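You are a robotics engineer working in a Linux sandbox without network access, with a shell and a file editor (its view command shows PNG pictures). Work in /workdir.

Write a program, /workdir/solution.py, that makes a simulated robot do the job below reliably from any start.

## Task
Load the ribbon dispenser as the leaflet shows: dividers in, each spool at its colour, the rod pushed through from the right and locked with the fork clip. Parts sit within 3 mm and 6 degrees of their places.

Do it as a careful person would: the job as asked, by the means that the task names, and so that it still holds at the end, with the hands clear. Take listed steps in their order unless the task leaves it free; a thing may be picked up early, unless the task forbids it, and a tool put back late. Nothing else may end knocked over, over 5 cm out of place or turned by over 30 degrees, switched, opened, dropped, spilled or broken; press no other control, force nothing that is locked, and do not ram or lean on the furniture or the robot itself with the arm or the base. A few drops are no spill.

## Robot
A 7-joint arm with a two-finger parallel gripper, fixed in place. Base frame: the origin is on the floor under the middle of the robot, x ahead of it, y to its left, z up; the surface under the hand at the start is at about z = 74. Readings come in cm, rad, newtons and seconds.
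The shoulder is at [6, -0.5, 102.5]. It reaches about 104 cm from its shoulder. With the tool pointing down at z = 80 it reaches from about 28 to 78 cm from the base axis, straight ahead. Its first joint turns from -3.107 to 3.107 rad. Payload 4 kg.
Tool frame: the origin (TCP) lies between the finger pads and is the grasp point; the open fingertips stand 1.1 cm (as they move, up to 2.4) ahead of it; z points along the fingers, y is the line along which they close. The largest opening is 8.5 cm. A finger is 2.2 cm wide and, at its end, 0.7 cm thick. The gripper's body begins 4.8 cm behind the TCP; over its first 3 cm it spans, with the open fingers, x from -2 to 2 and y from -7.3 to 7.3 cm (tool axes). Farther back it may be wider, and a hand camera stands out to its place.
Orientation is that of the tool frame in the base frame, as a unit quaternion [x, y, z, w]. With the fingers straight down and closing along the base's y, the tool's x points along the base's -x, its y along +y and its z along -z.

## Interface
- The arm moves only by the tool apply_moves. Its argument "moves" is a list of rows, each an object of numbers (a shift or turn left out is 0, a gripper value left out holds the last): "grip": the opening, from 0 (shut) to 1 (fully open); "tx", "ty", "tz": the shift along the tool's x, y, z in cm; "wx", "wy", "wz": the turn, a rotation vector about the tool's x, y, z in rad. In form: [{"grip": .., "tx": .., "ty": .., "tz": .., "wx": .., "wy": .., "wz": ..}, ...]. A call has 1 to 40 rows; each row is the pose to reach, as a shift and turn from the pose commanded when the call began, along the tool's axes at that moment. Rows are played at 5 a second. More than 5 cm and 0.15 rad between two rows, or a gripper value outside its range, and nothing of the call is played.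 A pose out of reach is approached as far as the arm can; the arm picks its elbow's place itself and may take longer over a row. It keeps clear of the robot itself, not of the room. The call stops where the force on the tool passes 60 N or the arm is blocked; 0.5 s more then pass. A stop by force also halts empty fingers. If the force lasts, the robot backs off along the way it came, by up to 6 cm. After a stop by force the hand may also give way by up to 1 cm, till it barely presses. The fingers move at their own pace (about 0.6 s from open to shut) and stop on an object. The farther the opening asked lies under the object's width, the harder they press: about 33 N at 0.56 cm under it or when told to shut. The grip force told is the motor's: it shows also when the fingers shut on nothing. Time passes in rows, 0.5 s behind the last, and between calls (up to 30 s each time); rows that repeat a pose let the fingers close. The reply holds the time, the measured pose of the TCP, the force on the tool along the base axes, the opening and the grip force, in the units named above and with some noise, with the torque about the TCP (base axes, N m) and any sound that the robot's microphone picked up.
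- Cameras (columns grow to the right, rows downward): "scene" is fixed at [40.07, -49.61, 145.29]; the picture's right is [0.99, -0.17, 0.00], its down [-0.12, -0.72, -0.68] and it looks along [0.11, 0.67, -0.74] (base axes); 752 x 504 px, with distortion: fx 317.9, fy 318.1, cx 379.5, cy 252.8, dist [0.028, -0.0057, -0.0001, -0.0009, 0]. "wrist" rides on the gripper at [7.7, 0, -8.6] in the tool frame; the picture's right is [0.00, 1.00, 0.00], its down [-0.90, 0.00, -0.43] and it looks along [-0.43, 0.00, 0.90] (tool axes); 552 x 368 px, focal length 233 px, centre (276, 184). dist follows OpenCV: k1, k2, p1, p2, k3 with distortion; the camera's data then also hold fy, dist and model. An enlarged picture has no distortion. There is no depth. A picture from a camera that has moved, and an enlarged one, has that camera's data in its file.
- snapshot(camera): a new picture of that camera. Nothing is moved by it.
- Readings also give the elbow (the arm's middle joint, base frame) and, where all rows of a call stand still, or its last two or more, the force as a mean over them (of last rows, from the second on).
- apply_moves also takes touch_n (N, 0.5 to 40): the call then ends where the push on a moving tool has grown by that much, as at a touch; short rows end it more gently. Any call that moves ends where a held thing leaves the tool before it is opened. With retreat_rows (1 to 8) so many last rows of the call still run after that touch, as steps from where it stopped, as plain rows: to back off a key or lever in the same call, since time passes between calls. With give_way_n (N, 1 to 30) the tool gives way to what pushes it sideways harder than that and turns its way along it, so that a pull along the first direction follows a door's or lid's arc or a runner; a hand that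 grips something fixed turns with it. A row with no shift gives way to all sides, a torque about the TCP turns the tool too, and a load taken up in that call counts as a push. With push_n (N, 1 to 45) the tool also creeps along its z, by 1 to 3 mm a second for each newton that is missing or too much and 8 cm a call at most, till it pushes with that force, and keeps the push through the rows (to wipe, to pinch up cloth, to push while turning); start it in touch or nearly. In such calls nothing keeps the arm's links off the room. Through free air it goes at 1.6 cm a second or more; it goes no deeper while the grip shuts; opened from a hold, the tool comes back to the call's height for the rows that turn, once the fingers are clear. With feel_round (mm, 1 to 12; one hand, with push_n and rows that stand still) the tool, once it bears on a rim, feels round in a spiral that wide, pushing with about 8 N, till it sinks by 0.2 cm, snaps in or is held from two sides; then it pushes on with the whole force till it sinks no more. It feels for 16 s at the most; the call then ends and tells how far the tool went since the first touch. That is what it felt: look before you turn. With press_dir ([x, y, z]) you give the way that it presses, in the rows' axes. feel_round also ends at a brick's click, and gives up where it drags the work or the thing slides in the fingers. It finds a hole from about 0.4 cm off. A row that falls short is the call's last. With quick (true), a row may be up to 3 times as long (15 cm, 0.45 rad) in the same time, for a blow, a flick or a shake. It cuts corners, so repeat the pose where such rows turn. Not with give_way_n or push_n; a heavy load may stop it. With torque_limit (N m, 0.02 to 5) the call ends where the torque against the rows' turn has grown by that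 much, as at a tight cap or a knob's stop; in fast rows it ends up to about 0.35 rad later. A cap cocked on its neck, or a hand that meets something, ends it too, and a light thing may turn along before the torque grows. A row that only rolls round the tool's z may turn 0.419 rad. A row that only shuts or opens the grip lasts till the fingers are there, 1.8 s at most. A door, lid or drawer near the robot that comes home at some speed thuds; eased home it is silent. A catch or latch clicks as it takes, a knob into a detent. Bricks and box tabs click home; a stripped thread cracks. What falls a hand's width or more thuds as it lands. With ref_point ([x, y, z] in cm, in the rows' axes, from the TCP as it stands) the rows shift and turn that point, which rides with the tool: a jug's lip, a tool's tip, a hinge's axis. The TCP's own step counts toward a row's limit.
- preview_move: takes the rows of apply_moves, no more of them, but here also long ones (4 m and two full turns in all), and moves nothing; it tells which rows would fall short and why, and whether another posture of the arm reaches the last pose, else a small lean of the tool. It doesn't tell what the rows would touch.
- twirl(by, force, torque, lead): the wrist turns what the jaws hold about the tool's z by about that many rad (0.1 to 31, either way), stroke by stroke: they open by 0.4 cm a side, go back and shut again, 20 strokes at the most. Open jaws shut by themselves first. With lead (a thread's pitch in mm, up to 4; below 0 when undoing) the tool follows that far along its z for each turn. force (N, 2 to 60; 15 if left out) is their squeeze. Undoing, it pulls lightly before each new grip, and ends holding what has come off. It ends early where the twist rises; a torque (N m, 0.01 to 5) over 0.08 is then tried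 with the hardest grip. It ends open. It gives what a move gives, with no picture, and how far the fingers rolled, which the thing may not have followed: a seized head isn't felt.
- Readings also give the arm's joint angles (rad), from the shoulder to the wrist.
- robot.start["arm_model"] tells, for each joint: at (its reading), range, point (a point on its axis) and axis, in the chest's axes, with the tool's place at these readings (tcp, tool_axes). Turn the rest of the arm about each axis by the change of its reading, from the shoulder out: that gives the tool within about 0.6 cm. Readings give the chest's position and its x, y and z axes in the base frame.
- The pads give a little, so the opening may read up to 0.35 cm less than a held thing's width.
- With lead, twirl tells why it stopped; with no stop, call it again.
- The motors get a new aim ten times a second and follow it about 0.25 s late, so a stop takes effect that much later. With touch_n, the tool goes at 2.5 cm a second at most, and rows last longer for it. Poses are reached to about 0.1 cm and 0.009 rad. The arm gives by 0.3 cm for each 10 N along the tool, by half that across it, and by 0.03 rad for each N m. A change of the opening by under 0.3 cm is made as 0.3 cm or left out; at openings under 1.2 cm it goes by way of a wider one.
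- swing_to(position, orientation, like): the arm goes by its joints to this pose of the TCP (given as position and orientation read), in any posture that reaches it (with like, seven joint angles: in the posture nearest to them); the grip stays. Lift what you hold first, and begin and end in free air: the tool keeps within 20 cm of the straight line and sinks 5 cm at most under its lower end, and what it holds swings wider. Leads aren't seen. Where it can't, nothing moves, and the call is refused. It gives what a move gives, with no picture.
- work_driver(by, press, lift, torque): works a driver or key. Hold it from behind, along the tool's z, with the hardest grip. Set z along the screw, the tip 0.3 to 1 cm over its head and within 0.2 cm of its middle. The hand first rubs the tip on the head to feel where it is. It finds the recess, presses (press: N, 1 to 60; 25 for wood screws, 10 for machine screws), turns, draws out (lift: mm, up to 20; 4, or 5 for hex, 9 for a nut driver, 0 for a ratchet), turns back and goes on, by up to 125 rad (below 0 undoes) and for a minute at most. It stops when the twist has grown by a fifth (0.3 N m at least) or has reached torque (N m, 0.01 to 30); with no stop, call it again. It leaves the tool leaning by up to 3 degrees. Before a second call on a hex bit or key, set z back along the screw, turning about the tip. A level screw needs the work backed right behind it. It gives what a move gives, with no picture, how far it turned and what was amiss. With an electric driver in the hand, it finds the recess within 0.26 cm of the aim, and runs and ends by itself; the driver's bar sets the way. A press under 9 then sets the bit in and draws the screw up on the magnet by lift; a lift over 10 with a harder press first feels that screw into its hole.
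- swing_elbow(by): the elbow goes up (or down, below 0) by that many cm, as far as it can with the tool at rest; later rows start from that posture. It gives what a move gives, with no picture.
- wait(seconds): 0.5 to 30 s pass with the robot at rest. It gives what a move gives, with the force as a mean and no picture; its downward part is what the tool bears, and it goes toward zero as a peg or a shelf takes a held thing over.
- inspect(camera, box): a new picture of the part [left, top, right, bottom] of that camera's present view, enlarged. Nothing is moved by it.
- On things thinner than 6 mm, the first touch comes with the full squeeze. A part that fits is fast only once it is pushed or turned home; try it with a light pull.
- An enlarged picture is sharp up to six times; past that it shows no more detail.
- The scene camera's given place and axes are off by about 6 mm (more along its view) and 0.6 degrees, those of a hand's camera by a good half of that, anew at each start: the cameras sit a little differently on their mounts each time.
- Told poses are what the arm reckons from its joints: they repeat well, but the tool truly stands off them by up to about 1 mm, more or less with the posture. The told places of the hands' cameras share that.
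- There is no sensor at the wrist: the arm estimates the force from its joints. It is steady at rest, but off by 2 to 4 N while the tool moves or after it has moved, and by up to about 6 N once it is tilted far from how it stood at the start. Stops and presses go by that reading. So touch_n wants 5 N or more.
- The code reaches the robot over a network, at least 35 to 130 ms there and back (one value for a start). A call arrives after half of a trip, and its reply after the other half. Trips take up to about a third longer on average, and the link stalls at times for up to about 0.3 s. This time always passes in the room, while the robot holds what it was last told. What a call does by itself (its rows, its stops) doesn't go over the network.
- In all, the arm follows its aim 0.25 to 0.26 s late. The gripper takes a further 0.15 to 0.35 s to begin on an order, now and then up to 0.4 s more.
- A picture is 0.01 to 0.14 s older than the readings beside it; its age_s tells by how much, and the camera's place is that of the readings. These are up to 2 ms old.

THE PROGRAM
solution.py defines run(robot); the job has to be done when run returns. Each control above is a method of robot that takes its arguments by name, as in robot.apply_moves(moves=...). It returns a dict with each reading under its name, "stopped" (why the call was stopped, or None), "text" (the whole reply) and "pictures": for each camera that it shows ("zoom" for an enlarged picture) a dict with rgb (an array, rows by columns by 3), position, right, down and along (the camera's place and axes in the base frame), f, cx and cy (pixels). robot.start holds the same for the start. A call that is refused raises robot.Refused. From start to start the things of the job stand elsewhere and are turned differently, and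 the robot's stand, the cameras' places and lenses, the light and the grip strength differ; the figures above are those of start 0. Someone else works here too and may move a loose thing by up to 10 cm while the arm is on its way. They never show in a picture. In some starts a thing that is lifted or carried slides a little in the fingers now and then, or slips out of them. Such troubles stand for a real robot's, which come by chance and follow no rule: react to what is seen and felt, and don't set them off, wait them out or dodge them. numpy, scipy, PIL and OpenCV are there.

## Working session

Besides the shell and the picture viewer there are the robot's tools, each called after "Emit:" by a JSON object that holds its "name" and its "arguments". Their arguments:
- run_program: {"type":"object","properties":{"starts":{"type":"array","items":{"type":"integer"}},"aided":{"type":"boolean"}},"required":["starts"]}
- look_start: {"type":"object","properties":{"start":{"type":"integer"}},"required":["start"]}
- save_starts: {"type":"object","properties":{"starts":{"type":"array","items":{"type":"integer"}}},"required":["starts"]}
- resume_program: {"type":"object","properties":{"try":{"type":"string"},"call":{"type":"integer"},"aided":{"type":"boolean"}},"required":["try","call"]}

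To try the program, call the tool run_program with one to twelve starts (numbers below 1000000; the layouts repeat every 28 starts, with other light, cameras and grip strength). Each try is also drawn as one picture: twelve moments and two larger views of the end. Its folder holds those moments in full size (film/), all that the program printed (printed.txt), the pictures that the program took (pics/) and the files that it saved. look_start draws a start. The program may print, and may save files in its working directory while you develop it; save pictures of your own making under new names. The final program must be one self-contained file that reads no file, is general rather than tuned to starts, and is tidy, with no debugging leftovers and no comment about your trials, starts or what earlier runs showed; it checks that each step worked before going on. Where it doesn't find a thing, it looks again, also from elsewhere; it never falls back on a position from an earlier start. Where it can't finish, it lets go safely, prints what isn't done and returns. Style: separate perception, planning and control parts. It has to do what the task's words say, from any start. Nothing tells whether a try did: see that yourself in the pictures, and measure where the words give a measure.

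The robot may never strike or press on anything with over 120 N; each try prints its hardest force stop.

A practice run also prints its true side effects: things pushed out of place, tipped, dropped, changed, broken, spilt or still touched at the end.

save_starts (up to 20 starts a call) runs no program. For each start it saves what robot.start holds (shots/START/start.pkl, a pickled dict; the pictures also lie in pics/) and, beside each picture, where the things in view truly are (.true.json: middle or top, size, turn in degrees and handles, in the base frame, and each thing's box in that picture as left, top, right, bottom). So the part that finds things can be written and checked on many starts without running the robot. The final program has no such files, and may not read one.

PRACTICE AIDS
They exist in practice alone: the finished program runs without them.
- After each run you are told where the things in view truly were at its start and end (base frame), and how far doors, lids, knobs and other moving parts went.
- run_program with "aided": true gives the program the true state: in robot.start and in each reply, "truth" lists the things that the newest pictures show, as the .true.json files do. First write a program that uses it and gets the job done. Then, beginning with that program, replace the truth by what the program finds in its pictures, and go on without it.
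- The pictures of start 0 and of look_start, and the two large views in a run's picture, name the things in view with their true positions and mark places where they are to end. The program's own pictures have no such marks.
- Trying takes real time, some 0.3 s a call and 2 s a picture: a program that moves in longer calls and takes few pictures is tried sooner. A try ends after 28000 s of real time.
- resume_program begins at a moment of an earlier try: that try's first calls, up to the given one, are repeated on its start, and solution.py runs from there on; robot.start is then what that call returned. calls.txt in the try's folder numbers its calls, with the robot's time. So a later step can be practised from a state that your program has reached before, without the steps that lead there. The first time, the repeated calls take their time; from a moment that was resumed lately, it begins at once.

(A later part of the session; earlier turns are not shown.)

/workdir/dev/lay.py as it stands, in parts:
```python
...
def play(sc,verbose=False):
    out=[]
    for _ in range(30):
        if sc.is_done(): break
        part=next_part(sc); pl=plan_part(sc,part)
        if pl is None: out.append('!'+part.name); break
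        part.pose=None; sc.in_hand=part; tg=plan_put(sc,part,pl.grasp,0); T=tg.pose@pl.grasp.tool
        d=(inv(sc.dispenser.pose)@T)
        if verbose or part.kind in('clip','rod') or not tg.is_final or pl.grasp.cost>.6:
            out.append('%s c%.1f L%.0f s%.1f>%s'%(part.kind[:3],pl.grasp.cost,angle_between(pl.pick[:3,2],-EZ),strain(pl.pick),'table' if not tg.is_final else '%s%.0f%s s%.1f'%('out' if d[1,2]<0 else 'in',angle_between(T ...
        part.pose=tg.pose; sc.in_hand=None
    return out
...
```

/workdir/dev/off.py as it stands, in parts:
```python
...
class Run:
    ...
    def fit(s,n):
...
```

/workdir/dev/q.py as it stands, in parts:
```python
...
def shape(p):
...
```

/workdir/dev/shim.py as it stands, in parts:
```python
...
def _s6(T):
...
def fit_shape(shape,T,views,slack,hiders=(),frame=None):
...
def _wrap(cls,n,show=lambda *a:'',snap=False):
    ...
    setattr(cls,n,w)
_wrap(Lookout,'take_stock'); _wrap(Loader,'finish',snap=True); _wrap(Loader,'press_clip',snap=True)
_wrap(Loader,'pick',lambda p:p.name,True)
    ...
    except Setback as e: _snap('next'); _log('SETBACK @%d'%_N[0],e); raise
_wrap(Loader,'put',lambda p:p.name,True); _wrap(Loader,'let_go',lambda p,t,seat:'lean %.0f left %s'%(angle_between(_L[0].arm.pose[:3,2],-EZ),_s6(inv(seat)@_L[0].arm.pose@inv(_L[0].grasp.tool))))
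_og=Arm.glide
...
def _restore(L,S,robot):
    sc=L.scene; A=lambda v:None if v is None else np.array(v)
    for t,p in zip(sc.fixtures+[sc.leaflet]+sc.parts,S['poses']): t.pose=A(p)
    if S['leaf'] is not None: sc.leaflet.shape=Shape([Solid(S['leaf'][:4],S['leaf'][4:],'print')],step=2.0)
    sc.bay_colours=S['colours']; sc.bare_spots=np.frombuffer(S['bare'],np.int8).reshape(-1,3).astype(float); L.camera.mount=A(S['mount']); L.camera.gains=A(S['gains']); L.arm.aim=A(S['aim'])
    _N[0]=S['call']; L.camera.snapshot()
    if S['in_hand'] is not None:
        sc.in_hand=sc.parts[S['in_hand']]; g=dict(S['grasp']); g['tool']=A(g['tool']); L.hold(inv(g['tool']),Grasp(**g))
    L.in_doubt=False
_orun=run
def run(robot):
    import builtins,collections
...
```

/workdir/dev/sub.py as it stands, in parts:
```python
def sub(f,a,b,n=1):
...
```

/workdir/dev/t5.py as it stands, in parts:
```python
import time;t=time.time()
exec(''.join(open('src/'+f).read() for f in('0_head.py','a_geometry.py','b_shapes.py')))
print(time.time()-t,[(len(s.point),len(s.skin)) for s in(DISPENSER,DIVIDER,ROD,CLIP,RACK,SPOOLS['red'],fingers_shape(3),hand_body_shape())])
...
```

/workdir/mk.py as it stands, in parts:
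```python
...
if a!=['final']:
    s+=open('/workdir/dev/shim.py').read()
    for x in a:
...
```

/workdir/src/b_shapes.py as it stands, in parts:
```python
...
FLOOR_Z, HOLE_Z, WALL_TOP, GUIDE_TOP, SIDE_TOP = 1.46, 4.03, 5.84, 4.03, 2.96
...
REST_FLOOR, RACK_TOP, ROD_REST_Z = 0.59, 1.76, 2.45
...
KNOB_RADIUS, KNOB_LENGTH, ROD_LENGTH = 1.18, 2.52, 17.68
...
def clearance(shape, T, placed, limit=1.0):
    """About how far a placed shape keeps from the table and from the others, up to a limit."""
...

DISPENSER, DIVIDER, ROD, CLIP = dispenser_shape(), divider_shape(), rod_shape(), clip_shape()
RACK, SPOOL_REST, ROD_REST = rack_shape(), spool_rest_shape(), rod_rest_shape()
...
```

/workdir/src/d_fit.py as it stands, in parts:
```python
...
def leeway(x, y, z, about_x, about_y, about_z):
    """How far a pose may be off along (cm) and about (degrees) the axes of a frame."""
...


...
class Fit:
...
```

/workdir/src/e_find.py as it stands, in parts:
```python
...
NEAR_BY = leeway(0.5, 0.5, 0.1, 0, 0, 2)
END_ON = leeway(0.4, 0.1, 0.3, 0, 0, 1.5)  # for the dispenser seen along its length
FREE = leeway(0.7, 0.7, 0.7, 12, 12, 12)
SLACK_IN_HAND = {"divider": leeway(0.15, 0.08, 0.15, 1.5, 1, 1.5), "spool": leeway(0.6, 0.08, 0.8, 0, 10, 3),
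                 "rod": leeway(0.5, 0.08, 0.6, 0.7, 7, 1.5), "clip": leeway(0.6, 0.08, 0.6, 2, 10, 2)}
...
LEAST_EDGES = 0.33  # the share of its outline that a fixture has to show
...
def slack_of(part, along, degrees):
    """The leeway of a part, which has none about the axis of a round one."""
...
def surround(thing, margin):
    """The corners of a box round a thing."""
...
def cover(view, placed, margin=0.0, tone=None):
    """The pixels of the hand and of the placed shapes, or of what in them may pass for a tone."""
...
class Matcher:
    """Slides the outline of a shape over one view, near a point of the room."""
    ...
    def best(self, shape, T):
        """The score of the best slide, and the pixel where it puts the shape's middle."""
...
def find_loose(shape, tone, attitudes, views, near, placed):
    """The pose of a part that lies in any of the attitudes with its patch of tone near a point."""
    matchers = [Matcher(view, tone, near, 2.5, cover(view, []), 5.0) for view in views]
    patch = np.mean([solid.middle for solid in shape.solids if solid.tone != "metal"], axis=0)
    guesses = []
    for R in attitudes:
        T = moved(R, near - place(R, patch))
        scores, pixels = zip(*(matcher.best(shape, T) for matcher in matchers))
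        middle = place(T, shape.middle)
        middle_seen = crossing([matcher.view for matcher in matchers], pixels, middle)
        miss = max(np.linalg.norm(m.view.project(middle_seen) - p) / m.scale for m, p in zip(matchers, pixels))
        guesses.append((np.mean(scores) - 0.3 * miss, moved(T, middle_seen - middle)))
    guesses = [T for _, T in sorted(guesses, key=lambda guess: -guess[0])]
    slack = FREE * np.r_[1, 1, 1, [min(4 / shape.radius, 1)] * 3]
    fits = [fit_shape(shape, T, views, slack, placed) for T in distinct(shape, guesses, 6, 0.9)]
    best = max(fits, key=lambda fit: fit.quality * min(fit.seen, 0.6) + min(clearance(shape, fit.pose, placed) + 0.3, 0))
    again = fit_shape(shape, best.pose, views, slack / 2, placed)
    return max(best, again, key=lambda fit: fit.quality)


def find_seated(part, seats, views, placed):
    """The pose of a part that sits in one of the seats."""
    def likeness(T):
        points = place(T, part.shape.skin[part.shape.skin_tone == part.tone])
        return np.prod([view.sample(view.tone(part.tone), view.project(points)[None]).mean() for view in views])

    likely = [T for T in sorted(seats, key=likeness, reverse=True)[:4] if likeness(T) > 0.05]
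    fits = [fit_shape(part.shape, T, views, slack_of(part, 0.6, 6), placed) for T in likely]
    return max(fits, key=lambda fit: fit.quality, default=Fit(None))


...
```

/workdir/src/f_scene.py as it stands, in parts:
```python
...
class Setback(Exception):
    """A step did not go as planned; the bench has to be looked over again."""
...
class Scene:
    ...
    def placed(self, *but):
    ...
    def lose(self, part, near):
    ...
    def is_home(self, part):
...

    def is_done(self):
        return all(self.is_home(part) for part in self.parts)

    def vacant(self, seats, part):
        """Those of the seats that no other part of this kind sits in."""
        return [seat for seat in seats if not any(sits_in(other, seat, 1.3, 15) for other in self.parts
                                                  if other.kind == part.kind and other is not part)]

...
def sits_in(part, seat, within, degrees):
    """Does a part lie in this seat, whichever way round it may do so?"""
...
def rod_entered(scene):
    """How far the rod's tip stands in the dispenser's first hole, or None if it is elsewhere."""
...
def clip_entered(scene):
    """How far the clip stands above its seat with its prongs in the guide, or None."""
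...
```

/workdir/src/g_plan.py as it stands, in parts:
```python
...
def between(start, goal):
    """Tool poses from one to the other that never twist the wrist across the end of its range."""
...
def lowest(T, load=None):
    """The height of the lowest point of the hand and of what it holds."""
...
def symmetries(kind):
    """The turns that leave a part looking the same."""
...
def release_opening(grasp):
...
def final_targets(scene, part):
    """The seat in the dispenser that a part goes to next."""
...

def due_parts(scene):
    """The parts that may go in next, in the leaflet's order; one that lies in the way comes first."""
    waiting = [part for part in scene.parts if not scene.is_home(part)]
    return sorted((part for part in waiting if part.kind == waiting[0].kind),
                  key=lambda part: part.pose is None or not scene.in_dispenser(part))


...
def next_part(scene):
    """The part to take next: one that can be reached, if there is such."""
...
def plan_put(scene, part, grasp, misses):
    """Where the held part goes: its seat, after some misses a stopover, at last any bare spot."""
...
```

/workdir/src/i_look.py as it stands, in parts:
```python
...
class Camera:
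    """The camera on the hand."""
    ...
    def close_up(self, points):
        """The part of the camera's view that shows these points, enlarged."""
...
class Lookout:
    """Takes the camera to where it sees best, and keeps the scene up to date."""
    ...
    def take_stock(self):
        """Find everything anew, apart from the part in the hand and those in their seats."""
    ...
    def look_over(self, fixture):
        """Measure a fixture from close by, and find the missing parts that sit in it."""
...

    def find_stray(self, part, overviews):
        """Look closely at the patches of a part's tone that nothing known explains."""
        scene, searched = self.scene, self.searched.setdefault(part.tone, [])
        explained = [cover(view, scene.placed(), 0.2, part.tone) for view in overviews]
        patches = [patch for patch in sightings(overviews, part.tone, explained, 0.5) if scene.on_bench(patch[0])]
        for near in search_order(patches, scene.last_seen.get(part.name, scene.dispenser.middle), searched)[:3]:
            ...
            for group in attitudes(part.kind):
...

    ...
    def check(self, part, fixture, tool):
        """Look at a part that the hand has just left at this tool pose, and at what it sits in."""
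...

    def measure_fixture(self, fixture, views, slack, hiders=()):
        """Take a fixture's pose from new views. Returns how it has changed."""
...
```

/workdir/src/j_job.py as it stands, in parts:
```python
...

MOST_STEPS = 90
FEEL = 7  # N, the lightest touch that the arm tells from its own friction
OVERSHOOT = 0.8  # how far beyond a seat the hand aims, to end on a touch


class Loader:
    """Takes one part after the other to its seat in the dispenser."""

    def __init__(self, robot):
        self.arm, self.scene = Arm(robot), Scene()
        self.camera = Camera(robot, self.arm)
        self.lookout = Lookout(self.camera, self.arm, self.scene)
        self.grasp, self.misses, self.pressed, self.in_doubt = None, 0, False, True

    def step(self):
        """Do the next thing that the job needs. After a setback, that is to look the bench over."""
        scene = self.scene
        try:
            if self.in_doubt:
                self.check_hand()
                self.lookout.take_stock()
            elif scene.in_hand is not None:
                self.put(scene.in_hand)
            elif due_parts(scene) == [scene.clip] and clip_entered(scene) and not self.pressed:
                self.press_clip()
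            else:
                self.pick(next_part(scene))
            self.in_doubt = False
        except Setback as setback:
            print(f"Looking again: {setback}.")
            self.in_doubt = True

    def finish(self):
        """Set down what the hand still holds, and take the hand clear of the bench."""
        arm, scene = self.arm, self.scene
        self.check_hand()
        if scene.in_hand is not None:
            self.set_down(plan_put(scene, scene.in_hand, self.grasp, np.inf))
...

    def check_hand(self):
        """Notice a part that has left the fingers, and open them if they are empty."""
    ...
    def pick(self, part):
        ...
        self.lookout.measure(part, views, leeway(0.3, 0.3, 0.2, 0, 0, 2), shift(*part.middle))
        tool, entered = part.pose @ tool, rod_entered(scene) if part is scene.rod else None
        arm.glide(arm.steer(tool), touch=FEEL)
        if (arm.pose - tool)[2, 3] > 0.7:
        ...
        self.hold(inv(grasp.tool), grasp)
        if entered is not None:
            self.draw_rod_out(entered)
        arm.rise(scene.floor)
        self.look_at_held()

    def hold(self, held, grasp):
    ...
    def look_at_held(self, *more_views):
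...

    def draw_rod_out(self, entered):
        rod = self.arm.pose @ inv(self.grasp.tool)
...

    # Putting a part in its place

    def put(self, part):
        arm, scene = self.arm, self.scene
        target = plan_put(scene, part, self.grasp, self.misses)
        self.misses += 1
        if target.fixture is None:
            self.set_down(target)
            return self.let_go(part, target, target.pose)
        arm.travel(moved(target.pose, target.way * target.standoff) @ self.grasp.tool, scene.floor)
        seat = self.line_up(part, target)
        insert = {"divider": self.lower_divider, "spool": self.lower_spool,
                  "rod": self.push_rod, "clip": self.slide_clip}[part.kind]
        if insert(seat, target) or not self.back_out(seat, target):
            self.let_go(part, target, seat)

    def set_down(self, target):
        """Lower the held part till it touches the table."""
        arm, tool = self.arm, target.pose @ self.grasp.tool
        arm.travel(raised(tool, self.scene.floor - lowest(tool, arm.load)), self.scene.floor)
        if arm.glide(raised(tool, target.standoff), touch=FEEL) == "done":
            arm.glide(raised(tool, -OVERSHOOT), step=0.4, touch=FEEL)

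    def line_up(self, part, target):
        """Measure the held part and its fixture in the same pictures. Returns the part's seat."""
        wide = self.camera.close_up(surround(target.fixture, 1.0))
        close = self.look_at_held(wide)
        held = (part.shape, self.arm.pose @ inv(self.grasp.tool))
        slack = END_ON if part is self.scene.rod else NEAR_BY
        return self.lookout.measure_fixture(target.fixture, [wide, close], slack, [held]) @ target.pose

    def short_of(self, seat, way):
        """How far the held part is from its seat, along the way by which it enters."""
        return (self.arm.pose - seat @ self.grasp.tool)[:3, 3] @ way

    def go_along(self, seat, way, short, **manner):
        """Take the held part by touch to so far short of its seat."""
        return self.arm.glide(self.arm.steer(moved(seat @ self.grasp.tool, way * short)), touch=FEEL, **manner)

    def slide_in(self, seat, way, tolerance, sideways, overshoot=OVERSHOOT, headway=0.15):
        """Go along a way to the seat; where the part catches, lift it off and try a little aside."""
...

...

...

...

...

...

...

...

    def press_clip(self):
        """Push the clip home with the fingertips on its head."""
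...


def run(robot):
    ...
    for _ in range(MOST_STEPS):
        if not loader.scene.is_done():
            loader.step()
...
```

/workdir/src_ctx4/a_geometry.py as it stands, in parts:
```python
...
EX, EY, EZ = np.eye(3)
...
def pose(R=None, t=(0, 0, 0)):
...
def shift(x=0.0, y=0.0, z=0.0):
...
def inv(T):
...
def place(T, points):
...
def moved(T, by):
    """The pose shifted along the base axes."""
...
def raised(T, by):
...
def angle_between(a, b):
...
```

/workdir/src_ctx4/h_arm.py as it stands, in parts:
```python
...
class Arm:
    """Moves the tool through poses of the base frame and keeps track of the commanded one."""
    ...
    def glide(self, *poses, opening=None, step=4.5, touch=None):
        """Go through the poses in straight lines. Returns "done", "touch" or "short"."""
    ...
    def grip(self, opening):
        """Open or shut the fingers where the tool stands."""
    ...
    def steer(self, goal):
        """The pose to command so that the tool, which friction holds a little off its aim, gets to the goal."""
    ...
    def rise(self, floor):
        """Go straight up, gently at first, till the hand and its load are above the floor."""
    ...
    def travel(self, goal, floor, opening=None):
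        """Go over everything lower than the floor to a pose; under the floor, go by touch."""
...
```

```bash
cd /workdir; cat > /tmp/e.py <<'E'
exec(open('dev/sub.py').read())
sub('e_find.py','"divider": leeway(0.15, 0.08, 0.15, 1.5, 1, 1.5)','"divider": leeway(0.15, 0.1, 0.15, 0, 1, 0)')
sub('b_shapes.py','''DISPENSER, DIVIDER, ROD, CLIP =''','''def overlaps(shape, T, placed):
    """Does a placed shape take up much of the room of one of the others?"""
    core = place(T, shape.skin - 0.17 * shape.skin_normal)
    return any(np.mean(other.depth(place(inv(U), core)) < 0.05) > 0.3 for other, U in placed)


DISPENSER, DIVIDER, ROD, CLIP =''')
sub('e_find.py','''    matchers = [Matcher(view, tone, near, 2.5, cover(view, []), 5.0) for view in views]''','''    twins = [(other, U) for other, U in placed if other is shape]
    matchers = [Matcher(view, tone, near, 2.5, cover(view, twins), 5.0) for view in views]''')
between('e_find.py','    best = max(fits, key=lambda fit: fit.quality * min(fit.seen, 0.6)','def find_seated(','''    best = max(fits, key=lambda fit: fit.quality * min(fit.seen, 0.6) - overlaps(shape, fit.pose, placed)
               + min(clearance(shape, fit.pose, placed) + 0.3, 0))
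    return best_free(shape, [best, fit_shape(shape, best.pose, views, slack / 2, placed)], placed)


def best_free(shape, fits, placed):
    """The best of the fits that are not a second sight of something known."""
    return max((fit for fit in fits if not overlaps(shape, fit.pose, placed)),
               key=lambda fit: fit.quality, default=Fit(None))


''')
sub('e_find.py','''    fits = [fit_shape(part.shape, T, views, slack_of(part, 0.6, 6), placed) for T in likely]
    return max(fits, key=lambda fit: fit.quality, default=Fit(None))''','''    return best_free(part.shape, [fit_shape(part.shape, T, views, slack_of(part, 0.6, 6), placed) for T in likely], placed)''')
sub('f_scene.py','''    def is_done(self):
        return all(self.is_home(part) for part in self.parts)
''','''    def all_of(self, kind):
        return [part for part in self.parts if part.kind == kind]

    def are_home(self, parts):
        return all(self.is_home(part) for part in parts)
''')
sub('f_scene.py','''        return [seat for seat in seats if not any(sits_in(other, seat, 1.3, 15) for other in self.parts
                                                  if other.kind == part.kind and other is not part)]''','''        return [seat for seat in seats
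                if not any(sits_in(other, seat, 1.3, 30) for other in self.all_of(part.kind) if other is not part)]''')
sub('i_look.py','''    def find_stray(self''','''    def review(self, parts):
        """Find the parts of a finished step anew in the dispenser, before the next step hides them."""
        for part in parts:
            self.scene.lose(part, part.middle)
        self.look_over(self.scene.dispenser)

    def find_stray(self''')
sub('g_plan.py','''def due_parts(scene):''','''def rod_target_like(scene, T):
    """The rod's target, rolled as a rod in this pose is."""
    target = final_targets(scene, scene.rod)[0]
    return replace(target, pose=min((target.pose @ turned for turned in symmetries("rod")),
                                    key=lambda U: angle_between(U[:3, 2], T[:3, 2])))


def due_parts(scene):''')
between('j_job.py','MOST_STEPS = 90','    def finish(self)','''MOST_STEPS = 90
FEEL = 7  # N, a touch that the arm tells well from its own friction
LIGHT = 5  # N, the lightest touch that it tells at all
OVERSHOOT = 0.8  # how far beyond a seat the hand aims, to end on a touch


class Loader:
    """Takes one part after the other to its seat in the dispenser."""

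    def __init__(self, robot):
        self.arm, self.scene = Arm(robot), Scene()
        self.camera = Camera(robot, self.arm)
        self.lookout = Lookout(self.camera, self.arm, self.scene)
        self.to_review = [self.scene.all_of(kind) for kind in ("divider", "spool")]
        self.grasp, self.misses, self.pressed, self.in_doubt = None, 0, False, True

    def step(self):
        """Do the next thing that the job needs. After a setback, that is to look the bench over."""
        scene = self.scene
        try:
            if self.in_doubt:
                self.check_hand()
                self.lookout.take_stock()
            elif scene.in_hand is not None:
                self.put(scene.in_hand)
            elif self.to_review and scene.are_home(self.to_review[0]):
                self.lookout.review(self.to_review.pop(0))
            elif due_parts(scene) == [scene.clip] and clip_entered(scene) and not self.pressed:
                self.press_clip()
            else:
                self.pick(next_part(scene))
            self.in_doubt = False
        except Setback as setback:
            print(f"Looking again: {setback}.")
            self.in_doubt = True

''')
sub('j_job.py','''        tool, entered = part.pose @ tool, rod_entered(scene) if part is scene.rod else None
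''','''        tool, threaded = part.pose @ tool, part is scene.rod and rod_entered(scene)
''')
sub('j_job.py','''        if entered is not None:
            self.draw_rod_out(entered)
        arm.rise(scene.floor)
        self.look_at_held()
''','''        if threaded:
            return self.insert(part, rod_target_like(scene, tool @ inv(grasp.tool)))
        arm.rise(scene.floor)
        self.look_at_held()
''')
between('j_job.py','    def draw_rod_out(','    def press_clip(','''    # Putting a part in its place

    def put(self, part):
        target = plan_put(self.scene, part, self.grasp, self.misses)
        self.misses += 1
        if target.fixture is None:
            self.set_down(target)
            self.let_go(part, target)
        else:
            self.arm.travel(self.tool_for(target, target.standoff), self.scene.floor)
            self.insert(part, self.line_up(part, target))

    def tool_for(self, target, short=0.0):
        """The tool pose that has the held part so far short of a target."""
        return moved(target.pose, target.way * short) @ self.grasp.tool

    def short_of(self, target):
        """How far the held part is from its target, along the way by which it enters."""
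        return (self.arm.pose - self.tool_for(target))[:3, 3] @ target.way

    def go_along(self, target, short, aside=np.zeros(3), step=4.5, touch=FEEL):
        """Take the held part by touch to so far short of its target."""
        return self.arm.glide(self.arm.steer(moved(self.tool_for(target, short), aside)), step=step, touch=touch)

    def set_down(self, target):
        """Lower the held part till it touches the table."""
        arm, tool = self.arm, self.tool_for(target)
        arm.travel(raised(tool, self.scene.floor - lowest(tool, arm.load)), self.scene.floor)
        if self.go_along(target, target.standoff) == "done":
            self.go_along(target, -OVERSHOOT, step=0.4)

    def line_up(self, part, target):
        """Measure the held part and its fixture in the same pictures. Returns the target as they show it."""
        wide = self.camera.close_up(surround(target.fixture, 1.0))
        close = self.look_at_held(wide)
        held = (part.shape, self.arm.pose @ inv(self.grasp.tool))
        slack = END_ON if part is self.scene.rod else NEAR_BY
        change = self.lookout.measure_fixture(target.fixture, [wide, close], slack, [held])
        return replace(target, pose=change @ target.pose, way=change[:3, :3] @ target.way)

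    def insert(self, part, target):
        """Let go of a part that goes in, or that will not come out again; keep any other for a new try."""
        enter, back_out = {"divider": (self.lower_divider, self.lift_out), "spool": (self.lower_spool, self.lift_out),
                           "rod": (self.push_rod, self.draw_rod_out), "clip": (self.slide_clip, self.lift_out)}[part.kind]
        if enter(target) or not back_out(target):
            self.let_go(part, target)

    def slide_in(self, target, tolerance, sideways, overshoot=OVERSHOOT, headway=0.3, step=0.25):
        """Go along the way to a target; where the part catches, lift it off and try a little aside."""
        arm, way = self.arm, target.way
        end, left = arm.steer(self.tool_for(target, -overshoot)), np.inf
        offsets, offset = iter(sideways), np.zeros(3)
        while offset is not None:
            arm.glide(moved(end, offset), step=step, touch=FEEL)
            before, left = left, self.short_of(target)
            if left < tolerance:
                return True
            if left > before - headway:
                back, offset = moved(arm.aim, 0.4 * way), next(offsets, None)
                if offset is not None:
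                    arm.glide(back, moved(end, offset + way * ((back - end)[:3, 3] @ way)))
        return False

    def lower(self, target, start, tolerance):
        across, along = target.pose[:3, 0], target.pose[:3, 1]
        self.go_along(target, start)
        return self.slide_in(target, tolerance, [along * y for y in (0.15, -0.15, 0.3, -0.3)]
                             + [across * x for x in (0.3, -0.3)])

    def lower_divider(self, target):
        """A divider is seen edge on, so only the touch tells if it has slid down in the fingers."""
        depth = SIDE_TOP - FLOOR_Z if target.is_final else RACK_TOP - REST_FLOOR
        if self.lower(target, depth + 0.9, depth - 0.4):
            return True
        self.hold(inv(self.grasp.tool) @ shift(z=-min(self.short_of(target), depth)), self.grasp)
        return False

    def lower_spool(self, target):
        return self.lower(target, target.standoff - 0.9, 0.8)

    def push_rod(self, target):
        """Ease the tip into the first hole, then push on; the dispenser is too light for groping at its wall."""
        self.go_along(target, min(self.short_of(target), ROD_LENGTH + 0.5))
        self.go_along(target, min(self.short_of(target), ROD_LENGTH - 2), step=0.2)
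        return (self.short_of(target) < ROD_LENGTH - 1.3
                and self.slide_in(target, 0.3, [0.2 * EZ, -0.2 * EZ], overshoot=0.5, headway=0.7, step=0.4))

    def slide_clip(self, target):
        """Lay the prongs against the end wall, then slide them down it into the guide."""
        outward, depth = target.fixture.pose[:3, 1], GUIDE_TOP - FLOOR_Z
        self.go_along(target, depth + 2.7, 0.5 * outward)
        self.go_along(target, depth + 0.7, 0.5 * outward)
        self.go_along(target, depth + 0.7, -0.2 * outward, step=0.15, touch=LIGHT)
        self.arm.glide(raised(self.arm.aim, -self.short_of(target) - OVERSHOOT), step=0.3, touch=12)
        return self.short_of(target) < depth - 0.5

    def lift_out(self, target):
        return self.go_along(target, target.standoff, step=1.5, touch=None) == "done"

    def draw_rod_out(self, target):
        """The rod's groove may hook the dispenser: pull by touch, and see that the dispenser has stayed."""
        across = self.scene.dispenser.pose[:3, 0]
        for aside in [0 * EZ] + 2 * [far * way for far in (0.15, 0.3) for way in (EZ, -EZ, across, -across)]:
            self.go_along(target, self.short_of(target) - 0.2, aside, touch=None)
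            if self.go_along(target, target.standoff, aside, step=0.3, touch=LIGHT) == "done":
                break
        self.go_along(target, self.short_of(target), touch=None)
        view = self.camera.close_up(surround(target.fixture, 1.0))
        return self.short_of(target) > ROD_LENGTH and self.lookout.sees(target.fixture, [view], END_ON)

    def let_go(self, part, target):
        """Open the fingers, take them off, and see that the part has stayed."""
        arm, scene = self.arm, self.scene
        stays_short = target.is_final and part.kind in ("rod", "clip")
        part.pose = moved(target.pose, target.way * max(self.short_of(target), 0) * stays_short)
        tool, scene.in_hand = arm.pose, None
        arm.grip(release_opening(self.grasp))
        arm.rise(scene.floor)
        self.lookout.check(part, target.fixture, tool)
        if target.is_final and not scene.is_home(part) and not (part is scene.clip and clip_entered(scene)):
            raise Setback(f"the {part.name} is not in its seat")

''')
sub('j_job.py','if not loader.scene.is_done():','if not loader.scene.are_home(loader.scene.parts):')
sub('i_look.py','''    def measure_fixture(self''','''    def sees(self, fixture, views, slack):
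        """Do the views show a fixture about where it was?"""
        return fit_shape(fixture.shape, fixture.pose, views, slack, self.scene.placed(fixture)).edges > LEAST_EDGES

    def measure_fixture(self''')
s=open('dev/shim.py').read()
s=s.replace("lambda p,t,seat:'lean %.0f left %s'%(angle_between(_L[0].arm.pose[:3,2],-EZ),_s6(inv(seat)@","lambda p,t:'lean %.0f left %s'%(angle_between(_L[0].arm.pose[:3,2],-EZ),_s6(inv(t.pose)@")
s=s.replace("_wrap(Lookout,'take_stock');","_wrap(Lookout,'take_stock'); _wrap(Lookout,'review'); _wrap(Loader,'draw_rod_out');")
s=s.replace("    L.in_doubt=False\n","    L.in_doubt=False\n    while L.to_review and sc.are_home(L.to_review[0]): L.to_review.pop(0)\n")
open('dev/shim.py','w').write(s)
s=open('dev/lay.py').read().replace('sc.is_done()','sc.are_home(sc.parts)'); open('dev/lay.py','w').write(s)
E
python3 /tmp/e.py && python3 mk.py && grep -n "SETBACK\|find_loose\|^take" runs/022_start51/log.txt | sed -n 6,20p | cut -c1-140; echo; grep -n "SETBACK\|find_loose\|^take\|^put\|^pick" runs/022_start37/log.txt | tail -32 | cut -c1-140
```

```text
60:   find_loose divider #154 [73.60 8.96 74.56 | -0.1 0.2 0.0] e0.70 t0.99 s0.87
61:   find_loose clip #161 [64.48 34.81 74.40 | 76.9 46.3 50.0] e0.67 t0.99 s1.00
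98:SETBACK @118 the part slipped out of the fingers
99:take_stock @119 t172 
121:   find_loose divider #251 [73.32 22.04 77.02 | -1.1 -142.7 -108.7] e0.27 t0.67 s0.89
122:   find_loose divider #258 [76.26 27.16 76.83 | -9.9 -111.0 15.5] e0.28 t0.63 s0.68
123:   find_loose divider #265 [59.67 20.89 80.87 | 70.8 76.1 71.0] e0.27 t0.61 s0.98
124:   find_loose divider #272 [62.65 20.67 75.43 | -0.2 -0.1 4.7] e0.56 t0.99 s0.52
125:   find_loose clip #279 [64.48 34.79 74.61 | 76.6 48.8 46.9] e0.55 t0.99 s1.00

103:pick @132 t184 yellow spool
110:put @143 t202 yellow spool
118:pick @153 t219 green spool
125:put @164 t236 green spool
133:pick @174 t248 blue spool
140:put @185 t267 blue spool
148:pick @195 t283 pink spool
155:put @206 t301 pink spool
163:pick @216 t318 rod
172:put @227 t335 rod
181:pick @241 t366 clip
187:SETBACK @251 the part slipped out of the fingers
188:take_stock @252 t386 
201:   find_loose clip #218 [67.04 17.03 74.50 | 86.2 19.2 16.8] e0.14 t0.73 s1.00
202:   find_loose clip #225 [67.48 17.02 74.27 | 81.9 1.7 2.7] e0.51 t0.98 s1.00
203:   find_loose clip #232 [59.98 0.02 74.44 | 63.0 74.5 80.4] e0.32 t0.00 s0.00
204:   find_loose clip #239 [56.80 -3.70 77.00 | -113.4 -138.3 2.7] e0.11 t0.00 s0.99
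205:   find_loose clip #246 [74.14 -48.51 77.05 | 93.3 -6.5 12.0] e0.05 t0.03 s1.00
206:   find_loose clip #253 [73.14 -47.19 75.30 | -88.3 -83.8 -51.7] e0.08 t0.07 s1.00
207:SETBACK @284 the clip was not found
208:take_stock @285 t440 
221:   find_loose clip #284 [67.43 17.02 74.24 | 84.2 -1.7 5.0] e0.59 t0.98 s1.00
222:   find_loose clip #291 [67.43 17.02 74.23 | 84.3 -1.4 4.7] e0.59 t0.98 s1.00
223:   find_loose clip #298 [54.61 -2.20 74.67 | 27.8 -102.3 -115.6] e0.03 t0.00 s0.73
224:   find_loose clip #305 [57.07 -4.79 78.53 | 10.1 16.4 -78.4] e0.16 t0.00 s0.98
225:   find_loose clip #312 [72.30 -47.96 80.10 | 80.0 -34.4 -35.4] e0.07 t0.03 s1.00
226:   find_loose clip #319 [73.93 -46.11 80.26 | -90.4 -79.4 -50.8] e0.11 t0.03 s1.00
227:SETBACK @317 the clip was not found
228:take_stock @318 t495 
241:   find_loose clip #350 [67.43 17.01 74.23 | 84.6 0.8 2.2] e0.61 t0.98 s1.00
242:pick @342 t529 clip
249:put @353 t547 clip
```

```bash
cd /workdir && ls && wc -l src/*
```

```text
all.txt
dev
mk.py
mont.py
pics
runs
shots
solution.py
src
src_ctx4
start0
    17 src/0_head.py
   200 src/a_geometry.py
   173 src/b_shapes.py
   140 src/c_views.py
   166 src/d_fit.py
   303 src/e_find.py
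   156 src/f_scene.py
   426 src/g_plan.py
   106 src/h_arm.py
   207 src/i_look.py
   245 src/j_job.py
  2139 total
```

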